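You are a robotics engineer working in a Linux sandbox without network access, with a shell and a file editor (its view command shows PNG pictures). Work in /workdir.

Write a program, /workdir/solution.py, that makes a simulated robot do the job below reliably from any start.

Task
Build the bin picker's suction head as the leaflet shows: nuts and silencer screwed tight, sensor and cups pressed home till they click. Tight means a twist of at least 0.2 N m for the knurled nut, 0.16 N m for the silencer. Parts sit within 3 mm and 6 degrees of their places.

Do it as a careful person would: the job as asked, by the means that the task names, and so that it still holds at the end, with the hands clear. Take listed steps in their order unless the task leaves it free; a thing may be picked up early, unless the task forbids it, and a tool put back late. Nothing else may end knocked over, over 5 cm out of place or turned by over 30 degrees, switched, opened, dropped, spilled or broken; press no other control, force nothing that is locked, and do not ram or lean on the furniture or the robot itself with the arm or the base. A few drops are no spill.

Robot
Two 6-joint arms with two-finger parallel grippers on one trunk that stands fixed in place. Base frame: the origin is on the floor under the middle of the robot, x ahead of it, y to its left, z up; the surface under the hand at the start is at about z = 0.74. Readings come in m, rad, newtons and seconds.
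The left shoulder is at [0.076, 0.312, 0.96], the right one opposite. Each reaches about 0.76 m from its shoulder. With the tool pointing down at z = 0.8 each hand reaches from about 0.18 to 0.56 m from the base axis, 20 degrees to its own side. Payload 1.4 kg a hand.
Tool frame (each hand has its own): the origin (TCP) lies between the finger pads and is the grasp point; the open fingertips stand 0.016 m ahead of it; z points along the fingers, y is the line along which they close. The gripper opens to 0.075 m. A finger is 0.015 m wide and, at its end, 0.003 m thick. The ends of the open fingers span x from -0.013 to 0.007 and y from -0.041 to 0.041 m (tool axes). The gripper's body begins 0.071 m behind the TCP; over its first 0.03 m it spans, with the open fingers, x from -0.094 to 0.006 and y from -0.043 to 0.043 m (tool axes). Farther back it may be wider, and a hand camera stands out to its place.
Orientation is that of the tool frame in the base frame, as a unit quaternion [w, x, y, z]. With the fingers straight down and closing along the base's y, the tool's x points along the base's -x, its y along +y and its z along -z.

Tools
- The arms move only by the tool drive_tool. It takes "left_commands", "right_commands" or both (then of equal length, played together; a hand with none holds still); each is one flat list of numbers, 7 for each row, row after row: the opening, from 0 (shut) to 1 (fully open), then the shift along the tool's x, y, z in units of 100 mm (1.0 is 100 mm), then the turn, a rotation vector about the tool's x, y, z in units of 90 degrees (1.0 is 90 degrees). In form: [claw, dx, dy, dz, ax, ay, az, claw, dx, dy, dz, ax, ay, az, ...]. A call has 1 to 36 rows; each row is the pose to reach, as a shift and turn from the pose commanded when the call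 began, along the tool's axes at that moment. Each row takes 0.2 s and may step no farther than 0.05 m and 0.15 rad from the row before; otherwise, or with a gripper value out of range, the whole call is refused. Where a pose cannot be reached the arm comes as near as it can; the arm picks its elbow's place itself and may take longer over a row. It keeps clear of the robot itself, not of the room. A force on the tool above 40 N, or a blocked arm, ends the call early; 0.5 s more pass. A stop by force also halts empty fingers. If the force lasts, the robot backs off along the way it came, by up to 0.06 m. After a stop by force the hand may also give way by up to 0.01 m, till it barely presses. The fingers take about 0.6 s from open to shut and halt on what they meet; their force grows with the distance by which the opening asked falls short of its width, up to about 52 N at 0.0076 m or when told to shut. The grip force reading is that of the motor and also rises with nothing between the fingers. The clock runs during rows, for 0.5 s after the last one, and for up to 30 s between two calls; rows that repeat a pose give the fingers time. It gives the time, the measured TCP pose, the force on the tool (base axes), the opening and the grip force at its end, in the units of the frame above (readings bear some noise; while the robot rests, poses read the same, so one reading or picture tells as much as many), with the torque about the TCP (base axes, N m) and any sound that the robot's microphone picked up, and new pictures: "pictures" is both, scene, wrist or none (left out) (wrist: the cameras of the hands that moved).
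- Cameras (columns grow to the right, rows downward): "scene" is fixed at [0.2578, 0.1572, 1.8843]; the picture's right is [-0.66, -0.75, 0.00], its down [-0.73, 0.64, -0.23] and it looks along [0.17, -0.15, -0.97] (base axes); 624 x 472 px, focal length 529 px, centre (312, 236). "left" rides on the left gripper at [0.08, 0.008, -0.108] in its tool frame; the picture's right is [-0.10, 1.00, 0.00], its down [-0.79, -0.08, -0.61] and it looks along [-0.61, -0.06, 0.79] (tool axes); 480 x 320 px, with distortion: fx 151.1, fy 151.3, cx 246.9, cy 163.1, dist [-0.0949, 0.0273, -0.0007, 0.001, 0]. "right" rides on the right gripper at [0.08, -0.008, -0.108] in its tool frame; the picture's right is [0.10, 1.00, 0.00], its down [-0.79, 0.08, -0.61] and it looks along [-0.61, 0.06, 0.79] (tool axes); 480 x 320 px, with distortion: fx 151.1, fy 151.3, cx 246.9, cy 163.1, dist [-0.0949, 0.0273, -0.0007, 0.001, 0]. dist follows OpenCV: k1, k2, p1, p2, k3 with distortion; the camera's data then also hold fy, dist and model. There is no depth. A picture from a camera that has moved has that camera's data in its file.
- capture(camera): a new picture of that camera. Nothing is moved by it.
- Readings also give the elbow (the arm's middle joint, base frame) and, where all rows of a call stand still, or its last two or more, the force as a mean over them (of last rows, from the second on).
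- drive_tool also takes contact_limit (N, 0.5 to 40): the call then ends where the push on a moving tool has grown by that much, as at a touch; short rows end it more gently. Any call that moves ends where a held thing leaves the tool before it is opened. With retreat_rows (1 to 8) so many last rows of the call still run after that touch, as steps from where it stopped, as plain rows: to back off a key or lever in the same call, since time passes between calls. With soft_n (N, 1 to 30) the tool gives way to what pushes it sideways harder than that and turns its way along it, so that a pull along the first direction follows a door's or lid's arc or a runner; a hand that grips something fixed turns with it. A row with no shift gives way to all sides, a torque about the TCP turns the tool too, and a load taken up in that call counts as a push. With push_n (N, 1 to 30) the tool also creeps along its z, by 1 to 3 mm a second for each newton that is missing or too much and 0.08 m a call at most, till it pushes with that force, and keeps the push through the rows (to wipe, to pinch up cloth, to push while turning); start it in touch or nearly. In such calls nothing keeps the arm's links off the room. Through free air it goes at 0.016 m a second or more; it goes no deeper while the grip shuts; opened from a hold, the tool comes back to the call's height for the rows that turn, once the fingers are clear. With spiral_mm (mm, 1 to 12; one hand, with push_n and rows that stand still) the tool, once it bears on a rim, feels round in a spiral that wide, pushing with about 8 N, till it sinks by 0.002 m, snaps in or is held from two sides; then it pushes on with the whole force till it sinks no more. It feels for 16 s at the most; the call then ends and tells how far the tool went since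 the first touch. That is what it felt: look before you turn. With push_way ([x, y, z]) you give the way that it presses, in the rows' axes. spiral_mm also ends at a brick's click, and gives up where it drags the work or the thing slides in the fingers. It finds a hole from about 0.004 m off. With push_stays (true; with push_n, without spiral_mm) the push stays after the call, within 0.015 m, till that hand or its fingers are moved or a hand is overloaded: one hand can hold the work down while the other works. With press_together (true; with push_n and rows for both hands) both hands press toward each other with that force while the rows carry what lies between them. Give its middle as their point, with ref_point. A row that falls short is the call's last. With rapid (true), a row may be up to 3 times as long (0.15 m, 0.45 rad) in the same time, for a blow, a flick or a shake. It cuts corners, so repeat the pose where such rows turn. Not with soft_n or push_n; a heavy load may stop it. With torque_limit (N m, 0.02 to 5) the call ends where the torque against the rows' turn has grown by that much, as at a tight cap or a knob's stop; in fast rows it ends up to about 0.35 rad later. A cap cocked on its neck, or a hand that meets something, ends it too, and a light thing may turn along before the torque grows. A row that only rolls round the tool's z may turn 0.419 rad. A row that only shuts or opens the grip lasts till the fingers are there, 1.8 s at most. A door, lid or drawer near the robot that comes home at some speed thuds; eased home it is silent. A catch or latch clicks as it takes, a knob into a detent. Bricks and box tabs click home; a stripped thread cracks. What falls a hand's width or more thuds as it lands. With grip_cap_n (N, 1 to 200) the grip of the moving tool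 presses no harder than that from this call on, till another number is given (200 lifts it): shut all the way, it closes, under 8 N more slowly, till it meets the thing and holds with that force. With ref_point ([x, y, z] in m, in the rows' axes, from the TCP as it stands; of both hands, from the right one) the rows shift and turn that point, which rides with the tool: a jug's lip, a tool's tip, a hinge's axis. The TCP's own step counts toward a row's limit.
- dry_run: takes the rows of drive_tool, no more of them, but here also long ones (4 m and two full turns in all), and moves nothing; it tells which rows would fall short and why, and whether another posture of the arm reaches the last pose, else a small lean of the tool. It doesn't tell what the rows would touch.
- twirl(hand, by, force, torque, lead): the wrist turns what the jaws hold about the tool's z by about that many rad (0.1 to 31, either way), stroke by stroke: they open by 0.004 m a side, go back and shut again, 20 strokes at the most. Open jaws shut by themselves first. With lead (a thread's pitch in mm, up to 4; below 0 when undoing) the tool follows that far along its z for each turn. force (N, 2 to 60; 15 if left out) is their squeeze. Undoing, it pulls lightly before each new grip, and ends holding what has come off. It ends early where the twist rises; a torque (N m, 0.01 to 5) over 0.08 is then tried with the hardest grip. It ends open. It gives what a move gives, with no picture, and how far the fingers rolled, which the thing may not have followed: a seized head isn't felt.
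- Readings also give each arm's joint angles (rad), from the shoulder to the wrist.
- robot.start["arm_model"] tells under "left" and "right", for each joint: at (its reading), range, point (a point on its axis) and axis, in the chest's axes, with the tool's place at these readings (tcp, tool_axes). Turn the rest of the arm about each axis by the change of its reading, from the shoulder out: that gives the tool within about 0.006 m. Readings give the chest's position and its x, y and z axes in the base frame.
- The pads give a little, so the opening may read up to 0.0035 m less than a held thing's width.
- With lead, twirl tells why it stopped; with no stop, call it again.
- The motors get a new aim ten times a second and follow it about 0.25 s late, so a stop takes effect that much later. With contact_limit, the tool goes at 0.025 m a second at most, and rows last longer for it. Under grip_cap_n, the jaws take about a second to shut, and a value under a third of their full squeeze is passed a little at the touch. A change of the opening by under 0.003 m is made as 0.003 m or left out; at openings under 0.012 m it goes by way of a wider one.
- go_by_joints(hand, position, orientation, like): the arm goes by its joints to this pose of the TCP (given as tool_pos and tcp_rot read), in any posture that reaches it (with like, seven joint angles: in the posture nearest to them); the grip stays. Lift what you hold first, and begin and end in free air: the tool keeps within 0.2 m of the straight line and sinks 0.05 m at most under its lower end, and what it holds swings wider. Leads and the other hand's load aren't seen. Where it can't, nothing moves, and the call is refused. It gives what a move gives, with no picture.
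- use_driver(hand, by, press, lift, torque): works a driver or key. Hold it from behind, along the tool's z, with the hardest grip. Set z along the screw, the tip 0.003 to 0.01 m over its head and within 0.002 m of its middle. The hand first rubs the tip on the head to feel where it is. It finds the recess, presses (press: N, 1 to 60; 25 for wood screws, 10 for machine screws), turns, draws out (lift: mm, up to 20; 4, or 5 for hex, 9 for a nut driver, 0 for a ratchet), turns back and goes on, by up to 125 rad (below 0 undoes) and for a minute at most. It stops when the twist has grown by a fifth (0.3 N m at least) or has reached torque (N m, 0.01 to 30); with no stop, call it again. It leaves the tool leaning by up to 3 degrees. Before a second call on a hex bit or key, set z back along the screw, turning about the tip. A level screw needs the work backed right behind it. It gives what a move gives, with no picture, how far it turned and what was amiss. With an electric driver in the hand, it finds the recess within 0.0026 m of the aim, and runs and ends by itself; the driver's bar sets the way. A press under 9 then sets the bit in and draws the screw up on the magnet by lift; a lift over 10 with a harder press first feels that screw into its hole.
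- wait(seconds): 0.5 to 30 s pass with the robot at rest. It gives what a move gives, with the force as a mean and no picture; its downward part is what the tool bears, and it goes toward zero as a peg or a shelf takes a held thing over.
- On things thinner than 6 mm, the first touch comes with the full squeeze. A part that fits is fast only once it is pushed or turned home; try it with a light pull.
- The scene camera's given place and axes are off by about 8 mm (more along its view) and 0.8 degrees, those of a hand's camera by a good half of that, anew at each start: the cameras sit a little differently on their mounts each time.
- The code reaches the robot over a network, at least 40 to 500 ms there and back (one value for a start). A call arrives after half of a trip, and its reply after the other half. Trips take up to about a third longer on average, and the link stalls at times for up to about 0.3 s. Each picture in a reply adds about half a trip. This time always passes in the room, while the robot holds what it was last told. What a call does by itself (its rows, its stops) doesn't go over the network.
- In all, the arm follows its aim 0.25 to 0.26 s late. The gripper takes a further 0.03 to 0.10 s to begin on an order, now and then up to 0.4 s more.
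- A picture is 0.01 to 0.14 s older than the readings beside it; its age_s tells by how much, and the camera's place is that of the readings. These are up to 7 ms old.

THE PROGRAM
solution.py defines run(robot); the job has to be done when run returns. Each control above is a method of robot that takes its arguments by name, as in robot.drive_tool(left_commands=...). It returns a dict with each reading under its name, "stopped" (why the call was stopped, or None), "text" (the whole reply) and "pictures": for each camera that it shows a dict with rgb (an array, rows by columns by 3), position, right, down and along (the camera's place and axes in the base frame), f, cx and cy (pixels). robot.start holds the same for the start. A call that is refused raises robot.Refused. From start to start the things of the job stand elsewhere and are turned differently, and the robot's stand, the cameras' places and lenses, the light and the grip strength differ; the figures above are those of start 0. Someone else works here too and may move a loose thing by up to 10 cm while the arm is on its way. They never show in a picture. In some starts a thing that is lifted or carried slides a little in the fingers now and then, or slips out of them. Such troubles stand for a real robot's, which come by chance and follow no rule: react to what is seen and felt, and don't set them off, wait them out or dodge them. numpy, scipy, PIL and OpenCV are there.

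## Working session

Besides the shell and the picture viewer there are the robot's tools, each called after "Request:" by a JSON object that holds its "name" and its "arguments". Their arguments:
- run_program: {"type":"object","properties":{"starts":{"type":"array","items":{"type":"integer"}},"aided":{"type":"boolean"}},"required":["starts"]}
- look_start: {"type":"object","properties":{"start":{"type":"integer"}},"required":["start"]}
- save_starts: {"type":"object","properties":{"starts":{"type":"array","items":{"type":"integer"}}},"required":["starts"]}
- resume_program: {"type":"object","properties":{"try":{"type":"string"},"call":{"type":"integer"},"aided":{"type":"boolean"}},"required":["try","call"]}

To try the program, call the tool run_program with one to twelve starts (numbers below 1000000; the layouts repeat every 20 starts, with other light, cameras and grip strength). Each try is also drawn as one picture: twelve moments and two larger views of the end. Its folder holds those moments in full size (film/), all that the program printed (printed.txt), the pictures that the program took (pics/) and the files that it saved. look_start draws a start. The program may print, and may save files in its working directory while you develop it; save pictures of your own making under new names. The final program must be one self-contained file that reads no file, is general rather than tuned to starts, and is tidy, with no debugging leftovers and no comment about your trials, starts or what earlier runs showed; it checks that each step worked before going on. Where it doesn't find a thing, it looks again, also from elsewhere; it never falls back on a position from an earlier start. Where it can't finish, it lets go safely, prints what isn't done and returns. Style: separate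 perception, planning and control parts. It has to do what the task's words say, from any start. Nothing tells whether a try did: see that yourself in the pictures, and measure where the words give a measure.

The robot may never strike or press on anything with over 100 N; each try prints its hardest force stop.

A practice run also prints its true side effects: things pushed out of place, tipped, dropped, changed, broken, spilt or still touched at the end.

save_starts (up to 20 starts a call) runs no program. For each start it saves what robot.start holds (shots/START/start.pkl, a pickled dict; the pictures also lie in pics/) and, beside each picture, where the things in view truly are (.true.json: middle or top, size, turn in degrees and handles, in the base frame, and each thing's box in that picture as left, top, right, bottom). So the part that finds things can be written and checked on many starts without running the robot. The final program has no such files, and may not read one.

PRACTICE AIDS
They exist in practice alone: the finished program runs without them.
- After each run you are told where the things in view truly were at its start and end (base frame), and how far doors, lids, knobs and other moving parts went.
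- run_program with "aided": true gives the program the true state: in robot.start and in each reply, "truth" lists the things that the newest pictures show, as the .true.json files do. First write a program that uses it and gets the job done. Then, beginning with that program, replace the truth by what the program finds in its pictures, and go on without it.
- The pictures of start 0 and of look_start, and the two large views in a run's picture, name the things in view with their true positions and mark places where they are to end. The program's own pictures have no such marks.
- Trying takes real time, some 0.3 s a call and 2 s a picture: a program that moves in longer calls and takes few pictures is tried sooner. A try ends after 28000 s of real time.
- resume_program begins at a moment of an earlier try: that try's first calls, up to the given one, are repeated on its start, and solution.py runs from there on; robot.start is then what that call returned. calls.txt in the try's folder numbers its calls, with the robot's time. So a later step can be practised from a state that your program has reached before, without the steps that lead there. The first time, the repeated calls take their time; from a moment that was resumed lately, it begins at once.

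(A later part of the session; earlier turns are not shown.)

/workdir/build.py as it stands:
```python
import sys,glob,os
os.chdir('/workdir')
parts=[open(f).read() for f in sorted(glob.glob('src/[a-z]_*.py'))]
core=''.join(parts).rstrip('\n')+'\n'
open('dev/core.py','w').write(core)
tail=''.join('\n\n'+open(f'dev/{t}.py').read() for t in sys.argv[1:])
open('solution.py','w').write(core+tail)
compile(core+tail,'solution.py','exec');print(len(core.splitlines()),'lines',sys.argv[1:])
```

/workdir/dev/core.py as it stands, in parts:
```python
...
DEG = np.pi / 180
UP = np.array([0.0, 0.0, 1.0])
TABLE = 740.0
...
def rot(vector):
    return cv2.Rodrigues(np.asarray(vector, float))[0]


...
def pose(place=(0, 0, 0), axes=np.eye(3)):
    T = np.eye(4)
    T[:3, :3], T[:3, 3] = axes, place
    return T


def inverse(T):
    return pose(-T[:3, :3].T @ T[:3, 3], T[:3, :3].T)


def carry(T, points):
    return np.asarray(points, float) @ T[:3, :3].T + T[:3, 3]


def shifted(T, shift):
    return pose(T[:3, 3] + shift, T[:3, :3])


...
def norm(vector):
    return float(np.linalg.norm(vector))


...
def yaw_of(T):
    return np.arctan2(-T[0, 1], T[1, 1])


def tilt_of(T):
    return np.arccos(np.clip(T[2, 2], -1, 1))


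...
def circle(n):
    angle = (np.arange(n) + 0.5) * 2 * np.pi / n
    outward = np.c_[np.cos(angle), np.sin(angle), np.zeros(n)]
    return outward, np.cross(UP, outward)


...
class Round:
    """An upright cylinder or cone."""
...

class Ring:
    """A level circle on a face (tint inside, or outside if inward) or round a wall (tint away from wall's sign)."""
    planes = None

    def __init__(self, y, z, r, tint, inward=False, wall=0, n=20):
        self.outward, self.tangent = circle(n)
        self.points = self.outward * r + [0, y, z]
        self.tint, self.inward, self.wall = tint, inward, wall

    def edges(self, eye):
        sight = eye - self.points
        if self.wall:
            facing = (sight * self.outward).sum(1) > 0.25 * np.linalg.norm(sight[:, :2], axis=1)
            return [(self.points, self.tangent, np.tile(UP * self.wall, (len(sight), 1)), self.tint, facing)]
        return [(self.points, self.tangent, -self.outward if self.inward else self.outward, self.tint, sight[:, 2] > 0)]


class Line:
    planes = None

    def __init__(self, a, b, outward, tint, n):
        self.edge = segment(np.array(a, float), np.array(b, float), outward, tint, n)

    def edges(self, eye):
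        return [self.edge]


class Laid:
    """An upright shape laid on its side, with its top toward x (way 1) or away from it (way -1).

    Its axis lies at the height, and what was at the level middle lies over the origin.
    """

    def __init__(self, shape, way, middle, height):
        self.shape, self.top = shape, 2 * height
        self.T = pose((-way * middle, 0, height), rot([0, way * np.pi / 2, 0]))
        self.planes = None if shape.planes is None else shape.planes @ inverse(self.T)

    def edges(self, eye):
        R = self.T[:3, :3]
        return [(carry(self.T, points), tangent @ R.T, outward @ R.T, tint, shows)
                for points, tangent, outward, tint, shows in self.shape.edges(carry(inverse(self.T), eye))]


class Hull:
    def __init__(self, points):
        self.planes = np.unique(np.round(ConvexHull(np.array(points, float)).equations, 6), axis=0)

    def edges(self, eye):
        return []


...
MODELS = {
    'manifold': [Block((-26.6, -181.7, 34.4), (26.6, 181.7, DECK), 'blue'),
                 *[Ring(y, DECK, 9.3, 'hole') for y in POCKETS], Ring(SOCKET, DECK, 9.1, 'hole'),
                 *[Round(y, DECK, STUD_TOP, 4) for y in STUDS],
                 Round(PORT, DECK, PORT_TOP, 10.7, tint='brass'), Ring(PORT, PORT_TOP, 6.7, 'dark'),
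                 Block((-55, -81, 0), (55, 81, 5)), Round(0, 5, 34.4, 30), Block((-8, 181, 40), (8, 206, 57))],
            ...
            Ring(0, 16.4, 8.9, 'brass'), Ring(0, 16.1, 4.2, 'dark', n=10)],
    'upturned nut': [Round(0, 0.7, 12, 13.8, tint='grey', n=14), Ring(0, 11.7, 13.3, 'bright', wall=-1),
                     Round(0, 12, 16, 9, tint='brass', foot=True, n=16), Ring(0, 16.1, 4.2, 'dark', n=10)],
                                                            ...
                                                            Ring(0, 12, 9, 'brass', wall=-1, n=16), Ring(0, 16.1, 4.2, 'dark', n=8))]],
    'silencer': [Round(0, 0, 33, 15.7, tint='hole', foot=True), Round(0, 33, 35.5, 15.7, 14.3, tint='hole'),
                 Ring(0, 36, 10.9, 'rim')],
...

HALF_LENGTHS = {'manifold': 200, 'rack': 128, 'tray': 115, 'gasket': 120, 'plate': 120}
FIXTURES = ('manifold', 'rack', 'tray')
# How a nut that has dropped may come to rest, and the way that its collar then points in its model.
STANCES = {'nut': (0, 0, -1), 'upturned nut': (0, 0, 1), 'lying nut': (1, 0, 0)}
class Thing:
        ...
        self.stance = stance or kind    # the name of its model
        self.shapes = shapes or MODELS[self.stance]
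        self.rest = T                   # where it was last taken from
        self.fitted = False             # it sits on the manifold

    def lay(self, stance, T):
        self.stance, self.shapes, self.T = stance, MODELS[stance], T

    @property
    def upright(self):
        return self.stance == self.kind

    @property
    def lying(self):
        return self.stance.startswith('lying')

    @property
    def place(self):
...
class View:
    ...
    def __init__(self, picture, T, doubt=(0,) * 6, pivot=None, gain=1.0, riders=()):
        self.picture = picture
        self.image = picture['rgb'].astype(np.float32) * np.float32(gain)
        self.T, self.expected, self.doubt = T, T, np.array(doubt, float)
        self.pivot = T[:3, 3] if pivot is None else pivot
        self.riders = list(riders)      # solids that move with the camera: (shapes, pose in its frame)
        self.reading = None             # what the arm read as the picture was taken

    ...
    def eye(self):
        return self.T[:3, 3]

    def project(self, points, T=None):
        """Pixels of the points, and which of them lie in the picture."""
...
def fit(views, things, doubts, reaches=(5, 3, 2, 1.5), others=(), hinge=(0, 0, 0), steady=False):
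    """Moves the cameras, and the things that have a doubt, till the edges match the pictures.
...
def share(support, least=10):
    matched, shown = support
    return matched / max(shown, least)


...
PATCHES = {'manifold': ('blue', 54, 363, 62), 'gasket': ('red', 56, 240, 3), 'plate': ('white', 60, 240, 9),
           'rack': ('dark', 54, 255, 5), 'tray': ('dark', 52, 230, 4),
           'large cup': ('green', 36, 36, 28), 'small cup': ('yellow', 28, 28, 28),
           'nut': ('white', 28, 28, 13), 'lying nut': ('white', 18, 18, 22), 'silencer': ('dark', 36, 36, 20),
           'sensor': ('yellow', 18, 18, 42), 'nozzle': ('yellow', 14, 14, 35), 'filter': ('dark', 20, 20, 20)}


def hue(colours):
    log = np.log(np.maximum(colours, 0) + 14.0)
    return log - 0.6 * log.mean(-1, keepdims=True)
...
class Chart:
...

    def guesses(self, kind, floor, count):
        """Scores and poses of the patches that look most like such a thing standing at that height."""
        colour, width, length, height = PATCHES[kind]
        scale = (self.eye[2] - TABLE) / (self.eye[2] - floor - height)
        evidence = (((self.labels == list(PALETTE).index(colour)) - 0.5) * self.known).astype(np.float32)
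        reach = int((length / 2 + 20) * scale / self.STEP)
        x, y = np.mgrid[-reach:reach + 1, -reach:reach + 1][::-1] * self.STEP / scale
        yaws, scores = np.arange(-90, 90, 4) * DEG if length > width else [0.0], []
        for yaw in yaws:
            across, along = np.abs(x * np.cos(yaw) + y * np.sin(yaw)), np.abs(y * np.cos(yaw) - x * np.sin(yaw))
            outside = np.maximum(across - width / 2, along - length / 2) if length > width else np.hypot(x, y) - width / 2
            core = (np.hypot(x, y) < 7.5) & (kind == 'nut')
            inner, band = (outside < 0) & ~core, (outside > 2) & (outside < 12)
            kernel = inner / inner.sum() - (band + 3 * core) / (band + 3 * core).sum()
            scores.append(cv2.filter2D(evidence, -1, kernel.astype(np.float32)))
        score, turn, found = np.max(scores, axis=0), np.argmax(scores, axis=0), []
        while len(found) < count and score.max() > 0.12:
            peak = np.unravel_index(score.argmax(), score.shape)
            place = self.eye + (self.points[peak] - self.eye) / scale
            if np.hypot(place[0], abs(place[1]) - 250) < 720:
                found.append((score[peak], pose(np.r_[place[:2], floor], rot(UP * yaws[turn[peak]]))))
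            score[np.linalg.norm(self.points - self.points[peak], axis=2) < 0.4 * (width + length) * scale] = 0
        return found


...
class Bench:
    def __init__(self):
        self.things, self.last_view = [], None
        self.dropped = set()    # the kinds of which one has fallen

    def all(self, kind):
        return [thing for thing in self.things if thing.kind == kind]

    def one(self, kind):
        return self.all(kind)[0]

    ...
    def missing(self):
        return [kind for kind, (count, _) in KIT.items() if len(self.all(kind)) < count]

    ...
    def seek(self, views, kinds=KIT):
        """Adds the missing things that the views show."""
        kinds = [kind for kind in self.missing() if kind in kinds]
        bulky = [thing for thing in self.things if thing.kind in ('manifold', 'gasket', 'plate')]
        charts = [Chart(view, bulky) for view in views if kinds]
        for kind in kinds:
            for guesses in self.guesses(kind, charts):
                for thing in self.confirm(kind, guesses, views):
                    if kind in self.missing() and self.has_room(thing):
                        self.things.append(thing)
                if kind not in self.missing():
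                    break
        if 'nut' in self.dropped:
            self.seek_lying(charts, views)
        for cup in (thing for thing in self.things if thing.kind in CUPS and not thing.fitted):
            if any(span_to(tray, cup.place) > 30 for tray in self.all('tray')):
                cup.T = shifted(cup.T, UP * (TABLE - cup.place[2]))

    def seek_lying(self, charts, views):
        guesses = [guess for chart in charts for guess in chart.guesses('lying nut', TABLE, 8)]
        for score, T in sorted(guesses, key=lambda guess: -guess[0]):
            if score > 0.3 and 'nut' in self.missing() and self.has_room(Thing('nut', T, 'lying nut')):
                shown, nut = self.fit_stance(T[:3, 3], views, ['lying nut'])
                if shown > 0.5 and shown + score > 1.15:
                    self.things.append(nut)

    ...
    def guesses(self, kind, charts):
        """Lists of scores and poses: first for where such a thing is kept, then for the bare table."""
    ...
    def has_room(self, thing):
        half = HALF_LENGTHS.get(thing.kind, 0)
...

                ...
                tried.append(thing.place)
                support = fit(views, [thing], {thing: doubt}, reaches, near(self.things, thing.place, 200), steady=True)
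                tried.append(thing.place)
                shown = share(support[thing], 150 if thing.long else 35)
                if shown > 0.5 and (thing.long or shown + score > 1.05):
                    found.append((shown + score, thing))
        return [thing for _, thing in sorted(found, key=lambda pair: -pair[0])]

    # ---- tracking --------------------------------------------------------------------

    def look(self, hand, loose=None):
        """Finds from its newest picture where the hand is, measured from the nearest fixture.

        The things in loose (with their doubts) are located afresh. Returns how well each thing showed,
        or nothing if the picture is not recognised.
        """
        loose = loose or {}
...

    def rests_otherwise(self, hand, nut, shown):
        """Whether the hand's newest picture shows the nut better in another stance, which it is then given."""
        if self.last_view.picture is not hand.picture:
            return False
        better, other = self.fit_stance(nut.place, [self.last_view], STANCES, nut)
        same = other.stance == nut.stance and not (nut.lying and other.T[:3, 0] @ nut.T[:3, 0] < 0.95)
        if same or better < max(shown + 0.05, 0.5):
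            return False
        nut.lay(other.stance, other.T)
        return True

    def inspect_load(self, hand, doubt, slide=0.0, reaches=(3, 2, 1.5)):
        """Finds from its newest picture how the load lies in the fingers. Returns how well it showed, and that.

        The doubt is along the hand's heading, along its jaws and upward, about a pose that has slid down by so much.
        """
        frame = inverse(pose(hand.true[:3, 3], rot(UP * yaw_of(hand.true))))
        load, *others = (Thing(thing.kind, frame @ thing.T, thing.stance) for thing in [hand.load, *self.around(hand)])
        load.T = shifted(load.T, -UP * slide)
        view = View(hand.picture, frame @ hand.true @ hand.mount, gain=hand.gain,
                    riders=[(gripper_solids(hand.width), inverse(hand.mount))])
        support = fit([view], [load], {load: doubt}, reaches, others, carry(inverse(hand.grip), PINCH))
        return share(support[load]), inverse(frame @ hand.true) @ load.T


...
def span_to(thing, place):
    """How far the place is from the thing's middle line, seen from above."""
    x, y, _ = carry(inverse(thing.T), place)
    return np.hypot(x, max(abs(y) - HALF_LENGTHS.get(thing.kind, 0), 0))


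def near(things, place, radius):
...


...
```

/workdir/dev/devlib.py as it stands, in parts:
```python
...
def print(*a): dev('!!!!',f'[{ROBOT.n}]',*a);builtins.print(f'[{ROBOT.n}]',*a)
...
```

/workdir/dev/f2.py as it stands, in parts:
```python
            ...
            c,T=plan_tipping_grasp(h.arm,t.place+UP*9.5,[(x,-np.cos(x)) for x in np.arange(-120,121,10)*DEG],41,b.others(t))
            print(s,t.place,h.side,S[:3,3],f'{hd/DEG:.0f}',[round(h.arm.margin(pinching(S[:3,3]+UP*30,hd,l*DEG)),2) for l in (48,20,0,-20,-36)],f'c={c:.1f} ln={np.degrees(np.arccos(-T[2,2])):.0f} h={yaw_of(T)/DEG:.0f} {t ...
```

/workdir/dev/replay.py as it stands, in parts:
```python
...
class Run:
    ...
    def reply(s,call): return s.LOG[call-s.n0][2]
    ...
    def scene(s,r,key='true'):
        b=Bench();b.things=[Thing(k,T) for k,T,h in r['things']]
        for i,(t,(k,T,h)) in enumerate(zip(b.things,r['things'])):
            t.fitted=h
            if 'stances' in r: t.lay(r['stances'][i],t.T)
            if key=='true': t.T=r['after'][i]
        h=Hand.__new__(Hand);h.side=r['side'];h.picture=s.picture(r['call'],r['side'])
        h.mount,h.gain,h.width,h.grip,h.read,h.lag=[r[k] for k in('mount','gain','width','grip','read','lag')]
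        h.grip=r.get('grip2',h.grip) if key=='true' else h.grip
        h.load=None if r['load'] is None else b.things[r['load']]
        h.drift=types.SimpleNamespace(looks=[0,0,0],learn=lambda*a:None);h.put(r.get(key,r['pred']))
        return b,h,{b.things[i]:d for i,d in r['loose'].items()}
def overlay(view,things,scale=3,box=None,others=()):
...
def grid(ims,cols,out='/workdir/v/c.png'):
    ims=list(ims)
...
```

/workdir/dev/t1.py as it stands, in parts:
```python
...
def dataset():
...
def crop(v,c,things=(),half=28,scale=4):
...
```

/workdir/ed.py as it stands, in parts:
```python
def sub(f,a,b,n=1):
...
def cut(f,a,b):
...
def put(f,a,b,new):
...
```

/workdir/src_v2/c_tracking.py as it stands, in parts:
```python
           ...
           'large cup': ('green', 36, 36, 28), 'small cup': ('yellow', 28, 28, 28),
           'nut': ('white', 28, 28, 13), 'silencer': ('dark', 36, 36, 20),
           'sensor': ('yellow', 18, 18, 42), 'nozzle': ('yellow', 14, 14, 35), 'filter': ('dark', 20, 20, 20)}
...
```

View /workdir/v/c.png

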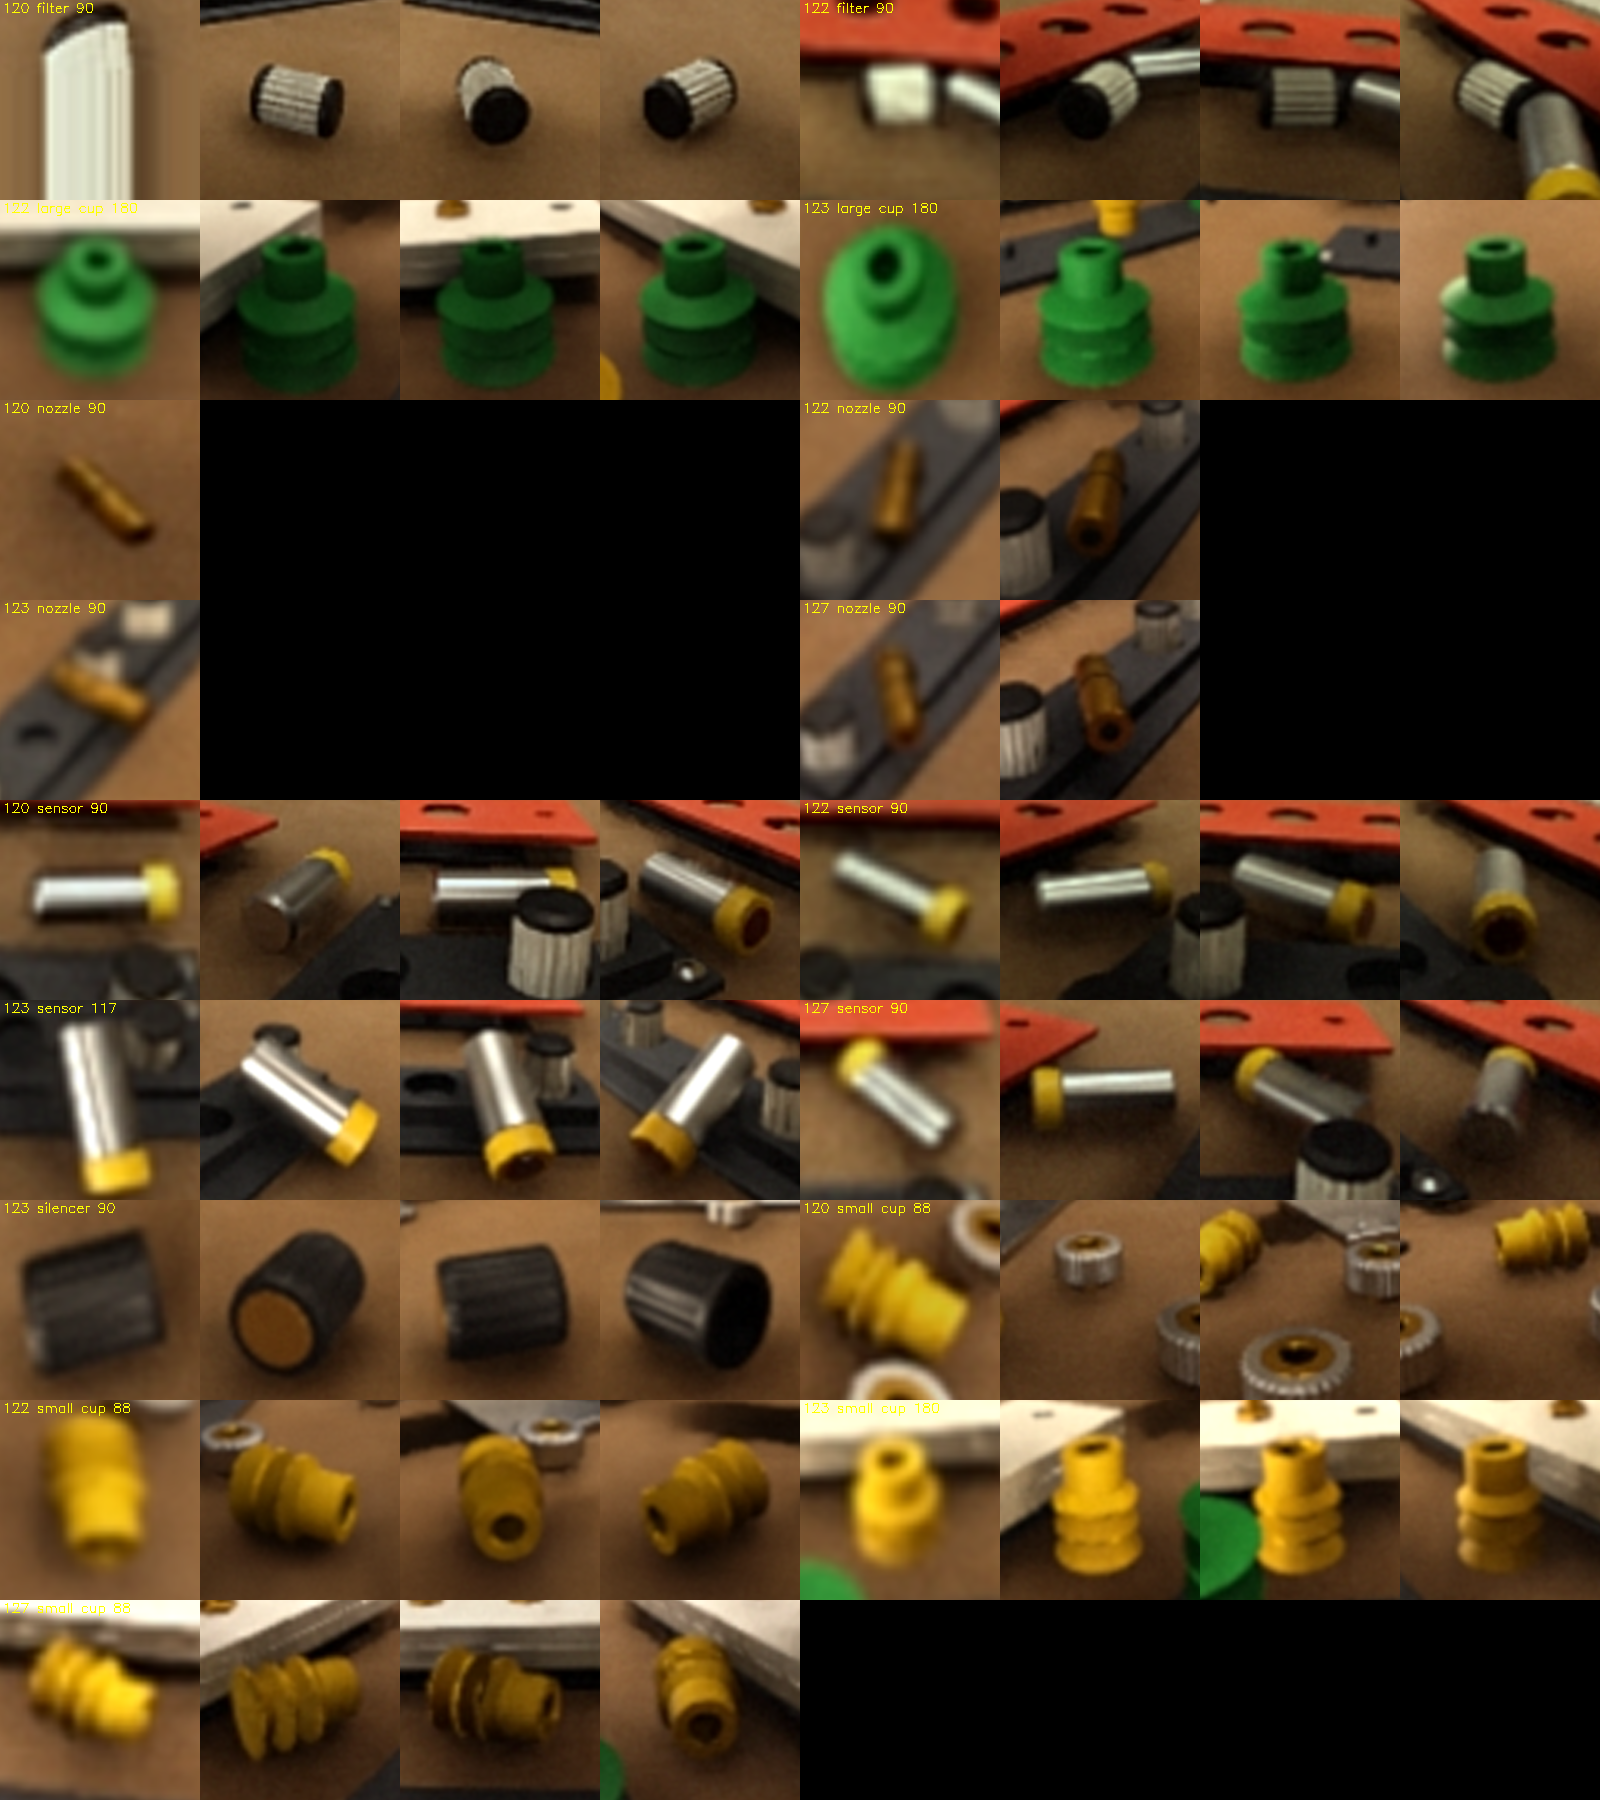

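```bash
cd /workdir; cat > /tmp/e2.py <<'EOF'
import sys; sys.path.insert(0,'/workdir')
from ed import *
# ---- models
cut('b','class Laid:','class Hull:')
put('b','class Ring:','class Line:','''class Ring:
    """A level circle on a face that looks up or down (tint inside, or outside if inward), or round a wall
    (tint away from wall's sign)."""
    planes = None

    def __init__(self, y, z, r, tint, inward=False, wall=0, face=1, n=20):
        self.outward, self.tangent = circle(n)
        self.points = self.outward * r + [0, y, z]
        self.tint, self.inward, self.wall, self.face = tint, inward, wall, face

    def edges(self, eye):
        sight = eye - self.points
        if self.wall:
            facing = (sight * self.outward).sum(1) > 0.25 * np.linalg.norm(sight[:, :2], axis=1)
            return [(self.points, self.tangent, np.tile(UP * self.wall, (len(sight), 1)), self.tint, facing)]
        return [(self.points, self.tangent, -self.outward if self.inward else self.outward, self.tint,
                 sight[:, 2] * self.face > 0)]


''')
cut('b',"    'upturned nut': [","    'silencer': [")
put('b',"\n\nHALF_LENGTHS","    @property\n    def place",'''

def fallen_cup(radius, tint):
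    return [Round(0, 0, 11, 8.8, tint=tint, foot=True, cap=False), Ring(0, -0.1, 4, 'hole', face=-1, n=10),
            Round(0, 11, 15, 9, radius - 0.5, tint=tint, n=28), Round(0, 15, 33, radius - 2),
            Round(0, 33, 34, radius, tint=tint, n=28)]


# The round things with the edges that show when they lie on their sides or upside down.
FALLEN = {
    'filter': [Round(0, 0, 3.6, 8.6, tint='hole', foot=True, cap=False), Ring(0, 3.6, 8.6, 'bright', wall=-1),
               Round(0, 3.6, 22.3, 8.8, tint='grey', cap=False), Ring(0, 22.3, 8.6, 'bright', wall=1),
               Round(0, 22.3, 26, 8.6, tint='hole')],
    'nozzle': [Round(0, 0, 40, 6.4, tint='brass', foot=True, n=12), Ring(0, 40.5, 2.8, 'dark', n=10),
               Ring(0, -0.5, 2.8, 'dark', face=-1, n=10)],
    'sensor': [Round(0, 0, 37, 8.3, tint='grey', foot=True, cap=False), Round(0, 37, 44.3, 8.9, tint='yellow'),
               Ring(0, 37, 8.7, 'yellow', wall=-1), Ring(0, 44.4, 5.3, 'yellow', True, n=12)],
    'nut': [Round(0, 4, 15.3, 13.7, tint='grey', foot=True), Ring(0, 16.2, 8.9, 'brass', n=16), Ring(0, 16.1, 4.2, 'dark', n=8),
            Round(0, 0, 4, 9, tint='brass', foot=True, cap=False, n=16), Ring(0, 4, 9, 'brass', wall=1, n=16),
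            Ring(0, -0.1, 4.2, 'dark', face=-1, n=8)],
    'silencer': MODELS['silencer'],
    'large cup': fallen_cup(18, 'green'),
    'small cup': fallen_cup(13.6, 'amber'),
}
HALF_LENGTHS = {'manifold': 200, 'rack': 128, 'tray': 115, 'gasket': 120, 'plate': 120}
FIXTURES = ('manifold', 'rack', 'tray')


class Thing:
    def __init__(self, kind, T, fallen=False, shapes=None):
        self.kind, self.T, self.fallen = kind, T, fallen
        self.shapes = shapes or (FALLEN if fallen else MODELS)[kind]
        self.rest = T                   # where it was last taken from
        self.fitted = False             # it sits on the manifold

    def become(self, other):
        self.T, self.fallen, self.shapes = other.T, other.fallen, other.shapes

    @property
    def axis(self):
        return self.T[:3, 2]

    @property
    def middle(self):
        return carry(self.T, (0, 0, self.height / 2))

    @property
    def radius(self):
        return max(shape.r0 for shape in self.shapes if isinstance(shape, Round))

''')
sub('c',"self.T, self.expected","self.T, self.expected")
sub('c',"""'nut': ('white', 28, 28, 13), 'lying nut': ('white', 18, 18, 22), 'silencer'""","""'nut': ('white', 28, 28, 13), 'silencer'""")
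sub('c',"""'filter': ('dark', 20, 20, 20)}
""","""'filter': ('dark', 20, 20, 20)}
FALLEN_PATCHES = {'large cup': ('green', 34, 34, 18), 'small cup': ('yellow', 28, 28, 14), 'nut': ('white', 18, 18, 20),
                  'silencer': ('dark', 34, 34, 16), 'sensor': ('yellow', 14, 14, 10), 'nozzle': ('yellow', 14, 14, 12),
                  'filter': ('white', 18, 18, 12)}
""")
sub('c','''    def guesses(self, kind, floor, count):
        """Scores and poses of the patches that look most like such a thing standing at that height."""
        colour, width, length, height = PATCHES[kind]''','''    def guesses(self, kind, floor, count, fallen=False):
        """Scores and poses of the patches that look most like such a thing standing at that height, or fallen."""
        colour, width, length, height = (FALLEN_PATCHES if fallen else PATCHES)[kind]''')
sub('c',"& (kind == 'nut')","& (kind == 'nut' and not fallen)")
sub('e',"""    x, y, _ = carry(inverse(thing.T), place)
    return np.hypot""","""    x, y, _ = (place - thing.place) @ rot(UP * yaw_of(thing.T))
    return np.hypot""")
# ---- bench
sub('d',"        self.dropped = set()    # the kinds of which one has fallen\n","        self.dropped = set()    # the kinds of which one may have fallen over\n")
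sub('d',"""        if 'nut' in self.dropped:
            self.seek_lying(charts, views)
""","""            if kind in self.missing() and kind in self.dropped and kind in FALLEN:
                self.seek_fallen(kind, charts[-1], views[-1])
""")
cut('d','    def seek_lying','    def guesses(')
put('d','    def rests_otherwise','    def inspect_load','')
sub('d',"thing.stance) for thing in [hand.load","thing.fallen) for thing in [hand.load")
sub('d',"    # ---- tracking ---",'''    # ---- things that have fallen over ------------------------------------------------

    def clearance(self, thing):
        """How high a round thing is over the table and the flat fixtures."""
        points = carry(thing.T, np.outer(np.linspace(0, thing.height, 9), UP))
        floor = np.zeros(len(points))
        for fixture in (other for other in self.things if other.kind in FIXTURES):
            local = carry(inverse(fixture.T), points)[:, :2]
            for block in (shape for shape in fixture.shapes if isinstance(shape, Block) and shape.top < 15):
                floor = np.maximum(floor, block.top * ((local > block.low[:2]) & (local < block.high[:2])).all(1))
        return (points[:, 2] - TABLE - floor).min() - thing.radius * np.sin(tilt_of(thing.T))

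    def bring_down(self, thing, way=-UP):
        """Moves the thing along the way till it rests on what is under it."""
        for _ in range(2):
            thing.T = shifted(thing.T, way * self.clearance(thing) / -way[2])
        return thing

    def ways_to_lie(self, kind, point, level, eye):
        """Such a thing in each attitude in which it can rest, with that level of its axis on the line of sight to the point."""
        def lying(yaw, tilt):
            axes = rot(UP * yaw) @ rot([0, tilt * DEG, 0])
            return self.bring_down(Thing(kind, pose(point - level * axes[:, 2], axes), tilt > 0), point - eye)

        found = [lying(0, 0), lying(0, 180)]
        for yaw in np.arange(0, 360, 30) * DEG:
            options = [lying(yaw, tilt) for tilt in (64, 77, 90, 103, 116)]
            found += [thing for thing in options if thing.middle[2] < min(other.middle[2] for other in options) + 1]
        return found

    def fit_attitude(self, options, view, others):
        """How well the view shows the one of the things that suits it best, and that thing."""
        found = []
        for thing in options:
            doubt = (6, 6, 0.8, *np.array([0.04, 0.04, 0.3]) * thing.fallen)
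            for reaches in ((6, 4), (2.5, 1.5)):
                support = fit([view], [thing], {thing: doubt}, reaches, others, (0, 0, thing.height / 2), steady=True)
                self.bring_down(thing, thing.middle - view.eye)
            found.append((share(support[thing], 35), thing))
        return max(found, key=lambda pair: pair[0])

    def seek_fallen(self, kind, chart, view):
        found = []
        for score, T in chart.guesses(kind, TABLE, 6, fallen=True):
            point, others = T[:3, 3] + UP * FALLEN_PATCHES[kind][3], near(self.things, T[:3, 3], 200)
            if score > 0.3 and all(thing.long or span_to(thing, point) > 15 for thing in others):
                level = 41 if kind == 'sensor' else Thing(kind, T).height / 2
                shown, thing = self.fit_attitude(self.ways_to_lie(kind, point, level, view.eye), view, others)
                if shown > 0.5 and shown + score > 1.15 and self.has_room(thing):
                    found.append((shown + score, thing))
        self.things += [thing for _, thing in sorted(found, key=lambda pair: -pair[0])[:1]]

    def rests_otherwise(self, hand, thing, shown):
        """Whether the hand's newest picture shows a dropped thing better in another attitude, which it is then given."""
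        view = self.last_view
        if thing.fitted or thing.kind not in self.dropped or thing.kind not in FALLEN or view.picture is not hand.picture:
            return False
        options = self.ways_to_lie(thing.kind, thing.middle, thing.height / 2, view.eye)
        better, other = self.fit_attitude(options, view, near(self.others(thing), thing.place, 200))
        if other.axis @ thing.axis > 0.96 or better < max(shown + 0.05, 0.5):
            return False
        thing.become(other)
        return True

    # ---- tracking ---''')
EOF
python3 /tmp/e2.py; python3 build.py; sed -i "s/            if 'stances' in r: t.lay(r\['stances'\]\[i\],t.T)/            if r.get('fallen',[0]*99)[i]: t.become(Thing(k,t.T,True))/" dev/replay.py
cd dev; cat > t2.py <<'EOF'
from t1 import *
import time
D=dataset();ims=[];only=sys.argv[1:] 
for x in sorted(D,key=lambda x:x['kind']):
    if only and x['kind'].split()[-1] not in only: continue
    b=x['bench'];k=x['kind'];row=[];out=[]
    far=[v for v in x['views'] if v[2]];nearv=[v for v in x['views'] if not v[2]]
    for n,v,f in (far[:1]+nearv)[:4]:
        t0=time.time();h=Thing(k,np.eye(4)).height
        tr=[t for t in x['R'].reply(n)['truth'] if t['name']==x['t']['name'] and t['tilt']==x['t']['tilt']]
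        c=x['c'] if not tr else x['c']+(np.array(min(tr,key=lambda t:norm(np.array(t['centre'])-x['t']['centre']))['centre'])-x['t']['centre'])*1e3
        oth=near(b.things,c,200);opts=b.ways_to_lie(k,c+[2,-2,0],h/2,v.eye)
        res=[b.fit_attitude([o],v,oth) for o in opts];q,t=max(res,key=lambda p:p[0])
        q2=max([p[0] for p in res if p[1].axis@t.axis<0.8]+[0])
        out.append(f"{q:.2f}/{q2:.2f} {tilt_of(t.T)/DEG:.0f},{np.arctan2(t.axis[1],t.axis[0])/DEG:.0f} {(t.middle-c).round().astype(int).tolist()}")
        row.append(crop(v,c,[t]))
    print(x['run'][-3:],k,x['t']['tilt'],' | '.join(out),len(opts),f'{time.time()-t0:.1f}s')
    ims+=row+[row[0]*0]*(4-len(row))
grid(ims,8)
EOF
export OMP_NUM_THREADS=1 OPENBLAS_NUM_THREADS=1; python3 t2.py
```

```text
1831 lines []
120 filter 90 0.63/0.63 91,29 [-1, 1, 0] | 0.95/0.93 90,31 [0, 1, 0] | 0.91/0.91 90,29 [0, 2, 0] | 0.78/0.78 90,32 [-2, 2, 0] 14 0.2s
122 filter 90 0.54/0.52 89,-70 [3, 0, 0] | 0.62/0.62 92,103 [0, -1, 0] | 0.63/0.63 93,83 [6, -3, 1] | 0.48/0.48 90,101 [1, 0, 0] 14 0.2s
122 large cup 180 0.58/0.56 92,89 [2, 1, 1] | 0.65/0.46 178,-47 [-1, 2, 1] | 0.56/0.53 91,-168 [-2, 2, 1] | 0.62/0.42 178,32 [-1, 0, 1] 14 0.2s
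123 large cup 180 0.68/0.40 179,-70 [0, 2, 0] | 0.72/0.51 177,-25 [-2, 3, 1] | 0.78/0.49 178,22 [-2, 1, 1] | 0.67/0.47 179,122 [0, 0, 0] 14 0.2s
120 nozzle 90 0.84/0.84 89,117 [-3, 0, 0] 14 0.1s
122 nozzle 90 0.82/0.82 89,118 [0, -2, 1] | 0.76/0.76 88,118 [-1, 0, 1] 24 0.3s
123 nozzle 90 0.79/0.76 90,-5 [0, -1, 0] 24 0.3s
127 nozzle 90 0.79/0.79 89,132 [1, -2, 1] | 0.79/0.79 88,131 [-1, 1, 1] 32 0.3s
120 sensor 90 0.85/0.50 87,-96 [-2, -1, 1] | 0.56/0.36 89,-89 [0, 0, 0] | 0.46/0.34 93,-67 [-6, -2, 1] | 0.77/0.31 89,-89 [1, -1, 0] 20 0.2s
122 sensor 90 0.58/0.33 90,-126 [2, -1, 0] | 0.33/0.26 91,-125 [1, -2, 0] | 0.52/0.28 92,-129 [5, -3, 1] | 0.67/0.33 89,-123 [0, -1, 0] 14 0.2s
123 sensor 117 0.47/0.23 107,-167 [-2, 0, -1] | 0.50/0.40 117,-171 [0, -3, 0] | 0.43/0.39 115,-169 [-1, -1, -1] | 0.57/0.24 115,-167 [0, 0, -1] 32 0.3s
127 sensor 90 0.62/0.46 90,35 [-1, -2, 0] | 0.73/0.30 89,40 [0, -3, 0] | 0.60/0.52 90,40 [0, -2, 0] | 0.60/0.29 87,37 [-3, -3, 1] 14 0.2s
123 silencer 90 0.85/0.74 90,57 [1, 2, 0] | 0.94/0.90 89,58 [0, 1, 0] | 0.80/0.77 89,-126 [-2, 1, 0] | 0.89/0.58 90,56 [0, 1, 0] 14 0.2s
120 small cup 88 0.66/0.65 88,44 [0, 0, 1] | 0.64/0.45 90,140 [3, -12, 1] | 0.74/0.56 92,-42 [-4, 0, 1] | 0.62/0.51 93,-48 [-5, -4, 2] 14 0.2s
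122 small cup 88 0.68/0.64 93,-24 [0, -1, 1] | 0.79/0.40 91,-23 [0, 0, 1] | 0.64/0.47 90,-19 [-1, -1, 1] | 0.66/0.42 92,-17 [-2, -2, 1] 14 0.2s
123 small cup 180 0.81/0.80 89,-173 [7, 1, -3] | 0.89/0.55 177,-57 [0, 2, 1] | 0.84/0.57 178,-4 [-1, 0, 0] | 0.85/0.54 177,89 [-1, -1, 1] 14 0.2s
127 small cup 88 0.91/0.67 90,-104 [4, 0, 1] | 0.78/0.67 89,70 [-1, 1, 1] | 0.61/0.57 93,-136 [0, 3, 1] | 0.67/0.54 92,68 [-1, -3, 1] 14 0.2s
```

View /workdir/v/c.png

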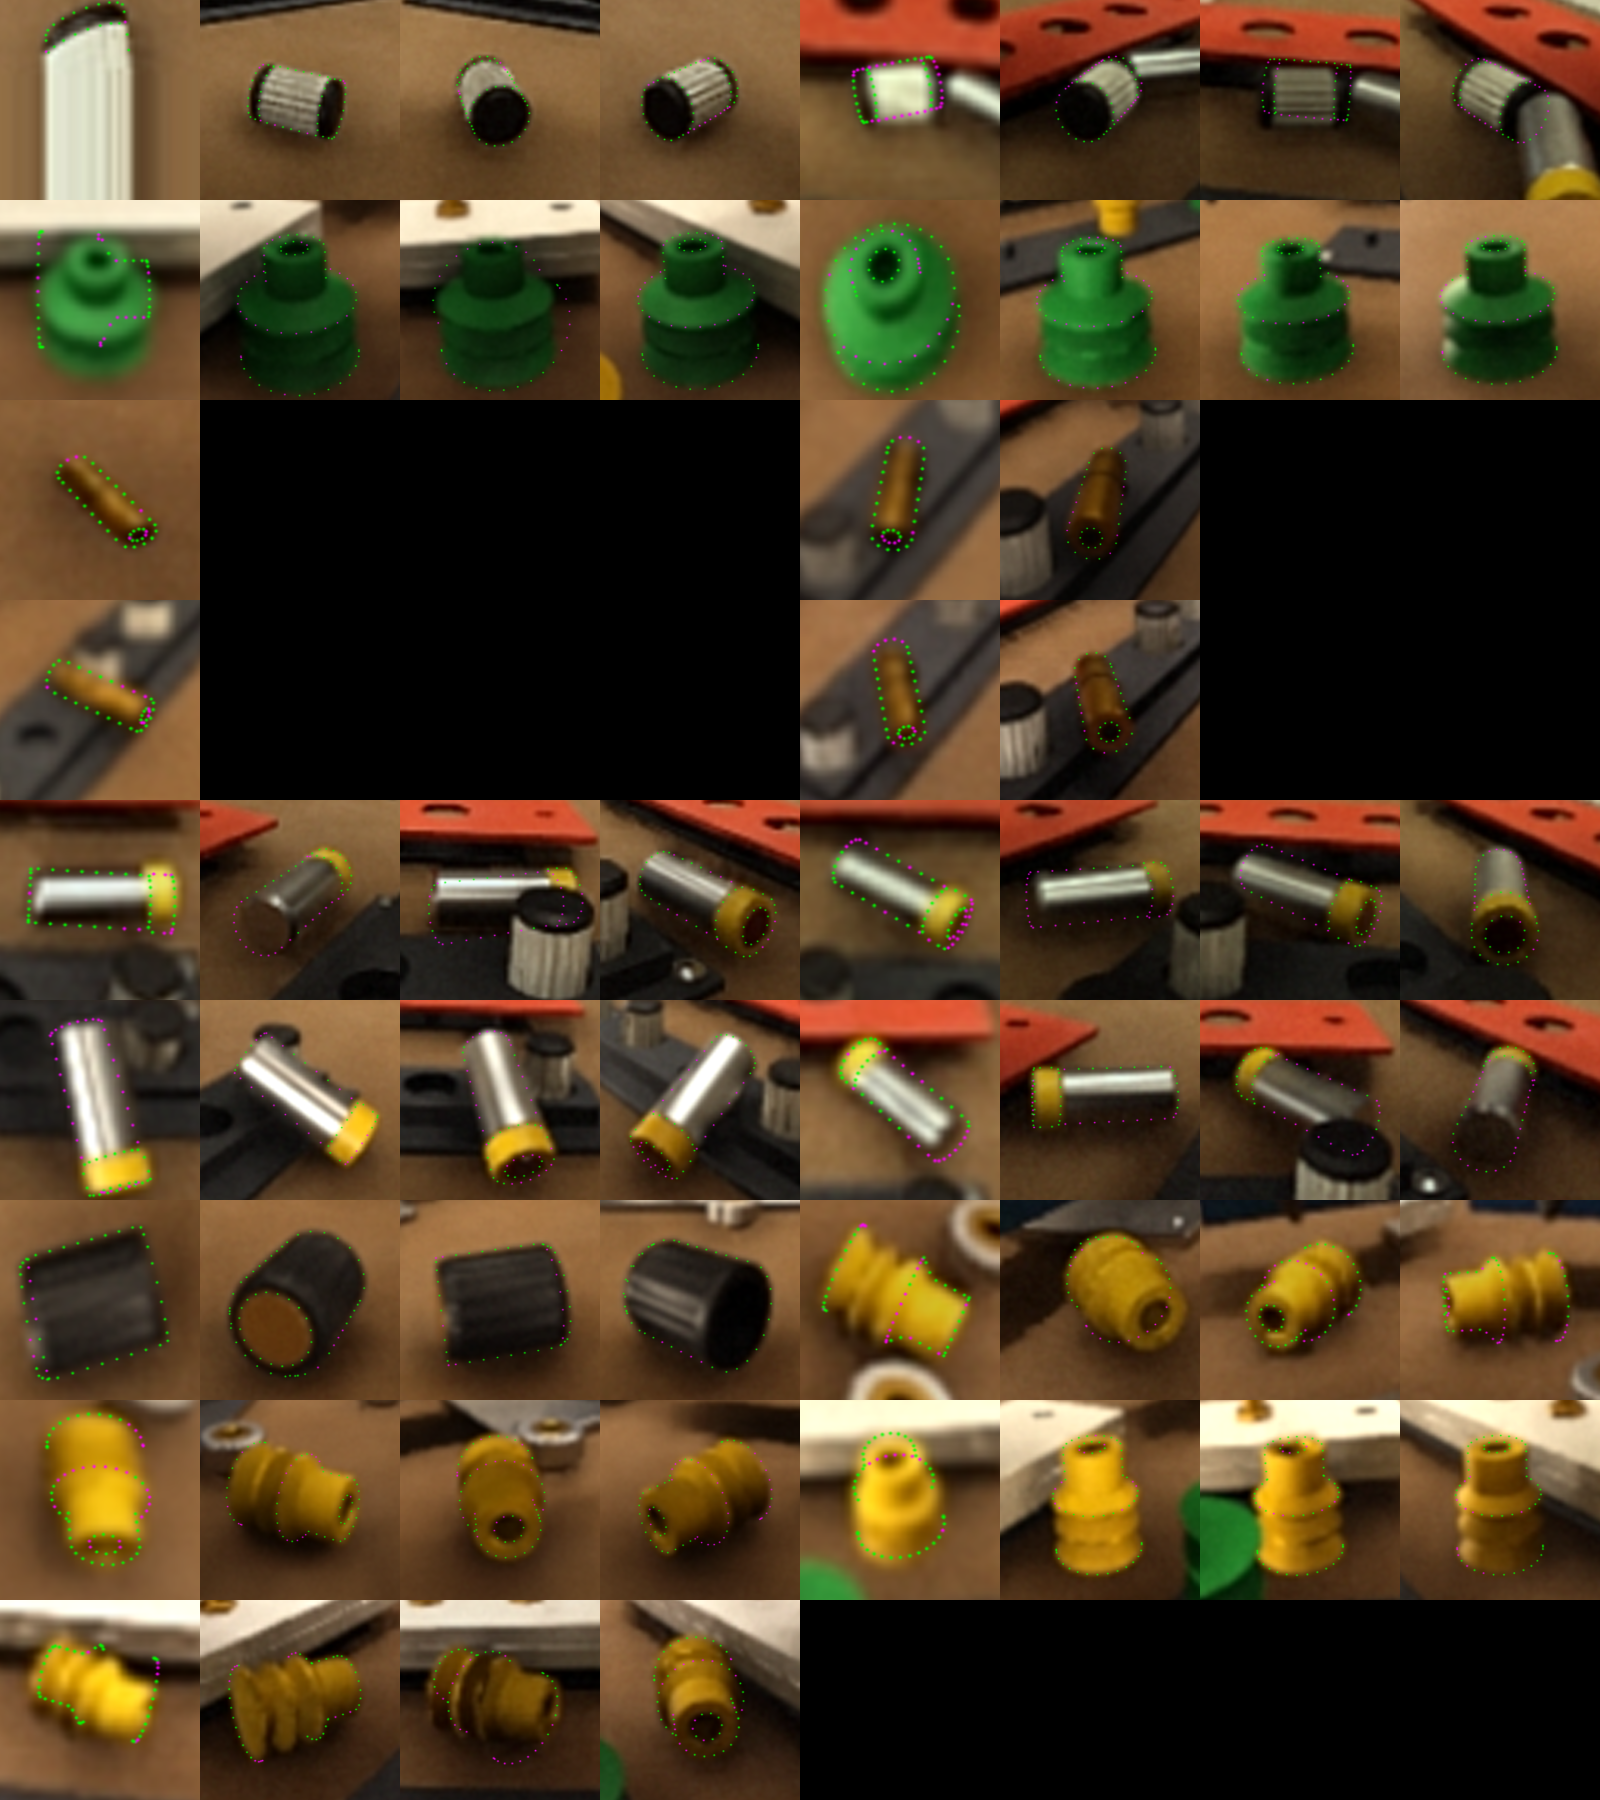

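```bash
cd /workdir/dev; export OMP_NUM_THREADS=1 OPENBLAS_NUM_THREADS=1; cat > t3.py <<'EOF'
from t1 import *
ims=[]
def big(v,c,things,marks=()):
    p=v.project(np.array([c]))[0][0];half=36
    im=overlay(v,things,8);H,W=v.image.shape[:2];x,y=int((W-p[0])*8),int((H-p[1])*8)
    for m in marks:
        q=v.project(np.array([m]))[0][0];cv2.circle(im,(int((W-0.5-q[0])*8),int((H-0.5-q[1])*8)),2,(255,255,0),-1)
    return cv2.resize(cv2.getRectSubPix(im,(half*16,half*16),(x,y)),(400,400),interpolation=cv2.INTER_AREA)
for run in('041_start120','041_start123'):
  R=Run(run)
  for kind in('nozzle','sensor'):
    L=[r for r in R.LOOKS if r['load'] is not None and r['things'][r['load']][0]==kind][:1]
    L=[r for r in R.LOOKS if any(r['things'][i][0]==kind for i in r['loose'])][:1]+L
    for r in L:
        b,h,l=R.scene(r);t=b.one(kind);v=h.view((0,)*6);d=(v.eye-t.place)*[1,1,0];d/=norm(d)
        ims.append(big(v,t.middle,[],[t.place+UP*z+d*(6.4 if kind=='nozzle' else 8.5) for z in range(0,41,10)]))
for x in dataset():
    if x['kind']=='nozzle':
        for n,v,f in x['views']:
            if not f or len(ims)<9: ims.append(big(v,x['c'],[]))
grid(ims[:12],4)
EOF
python3 t3.py
```

```text
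(no output)
```

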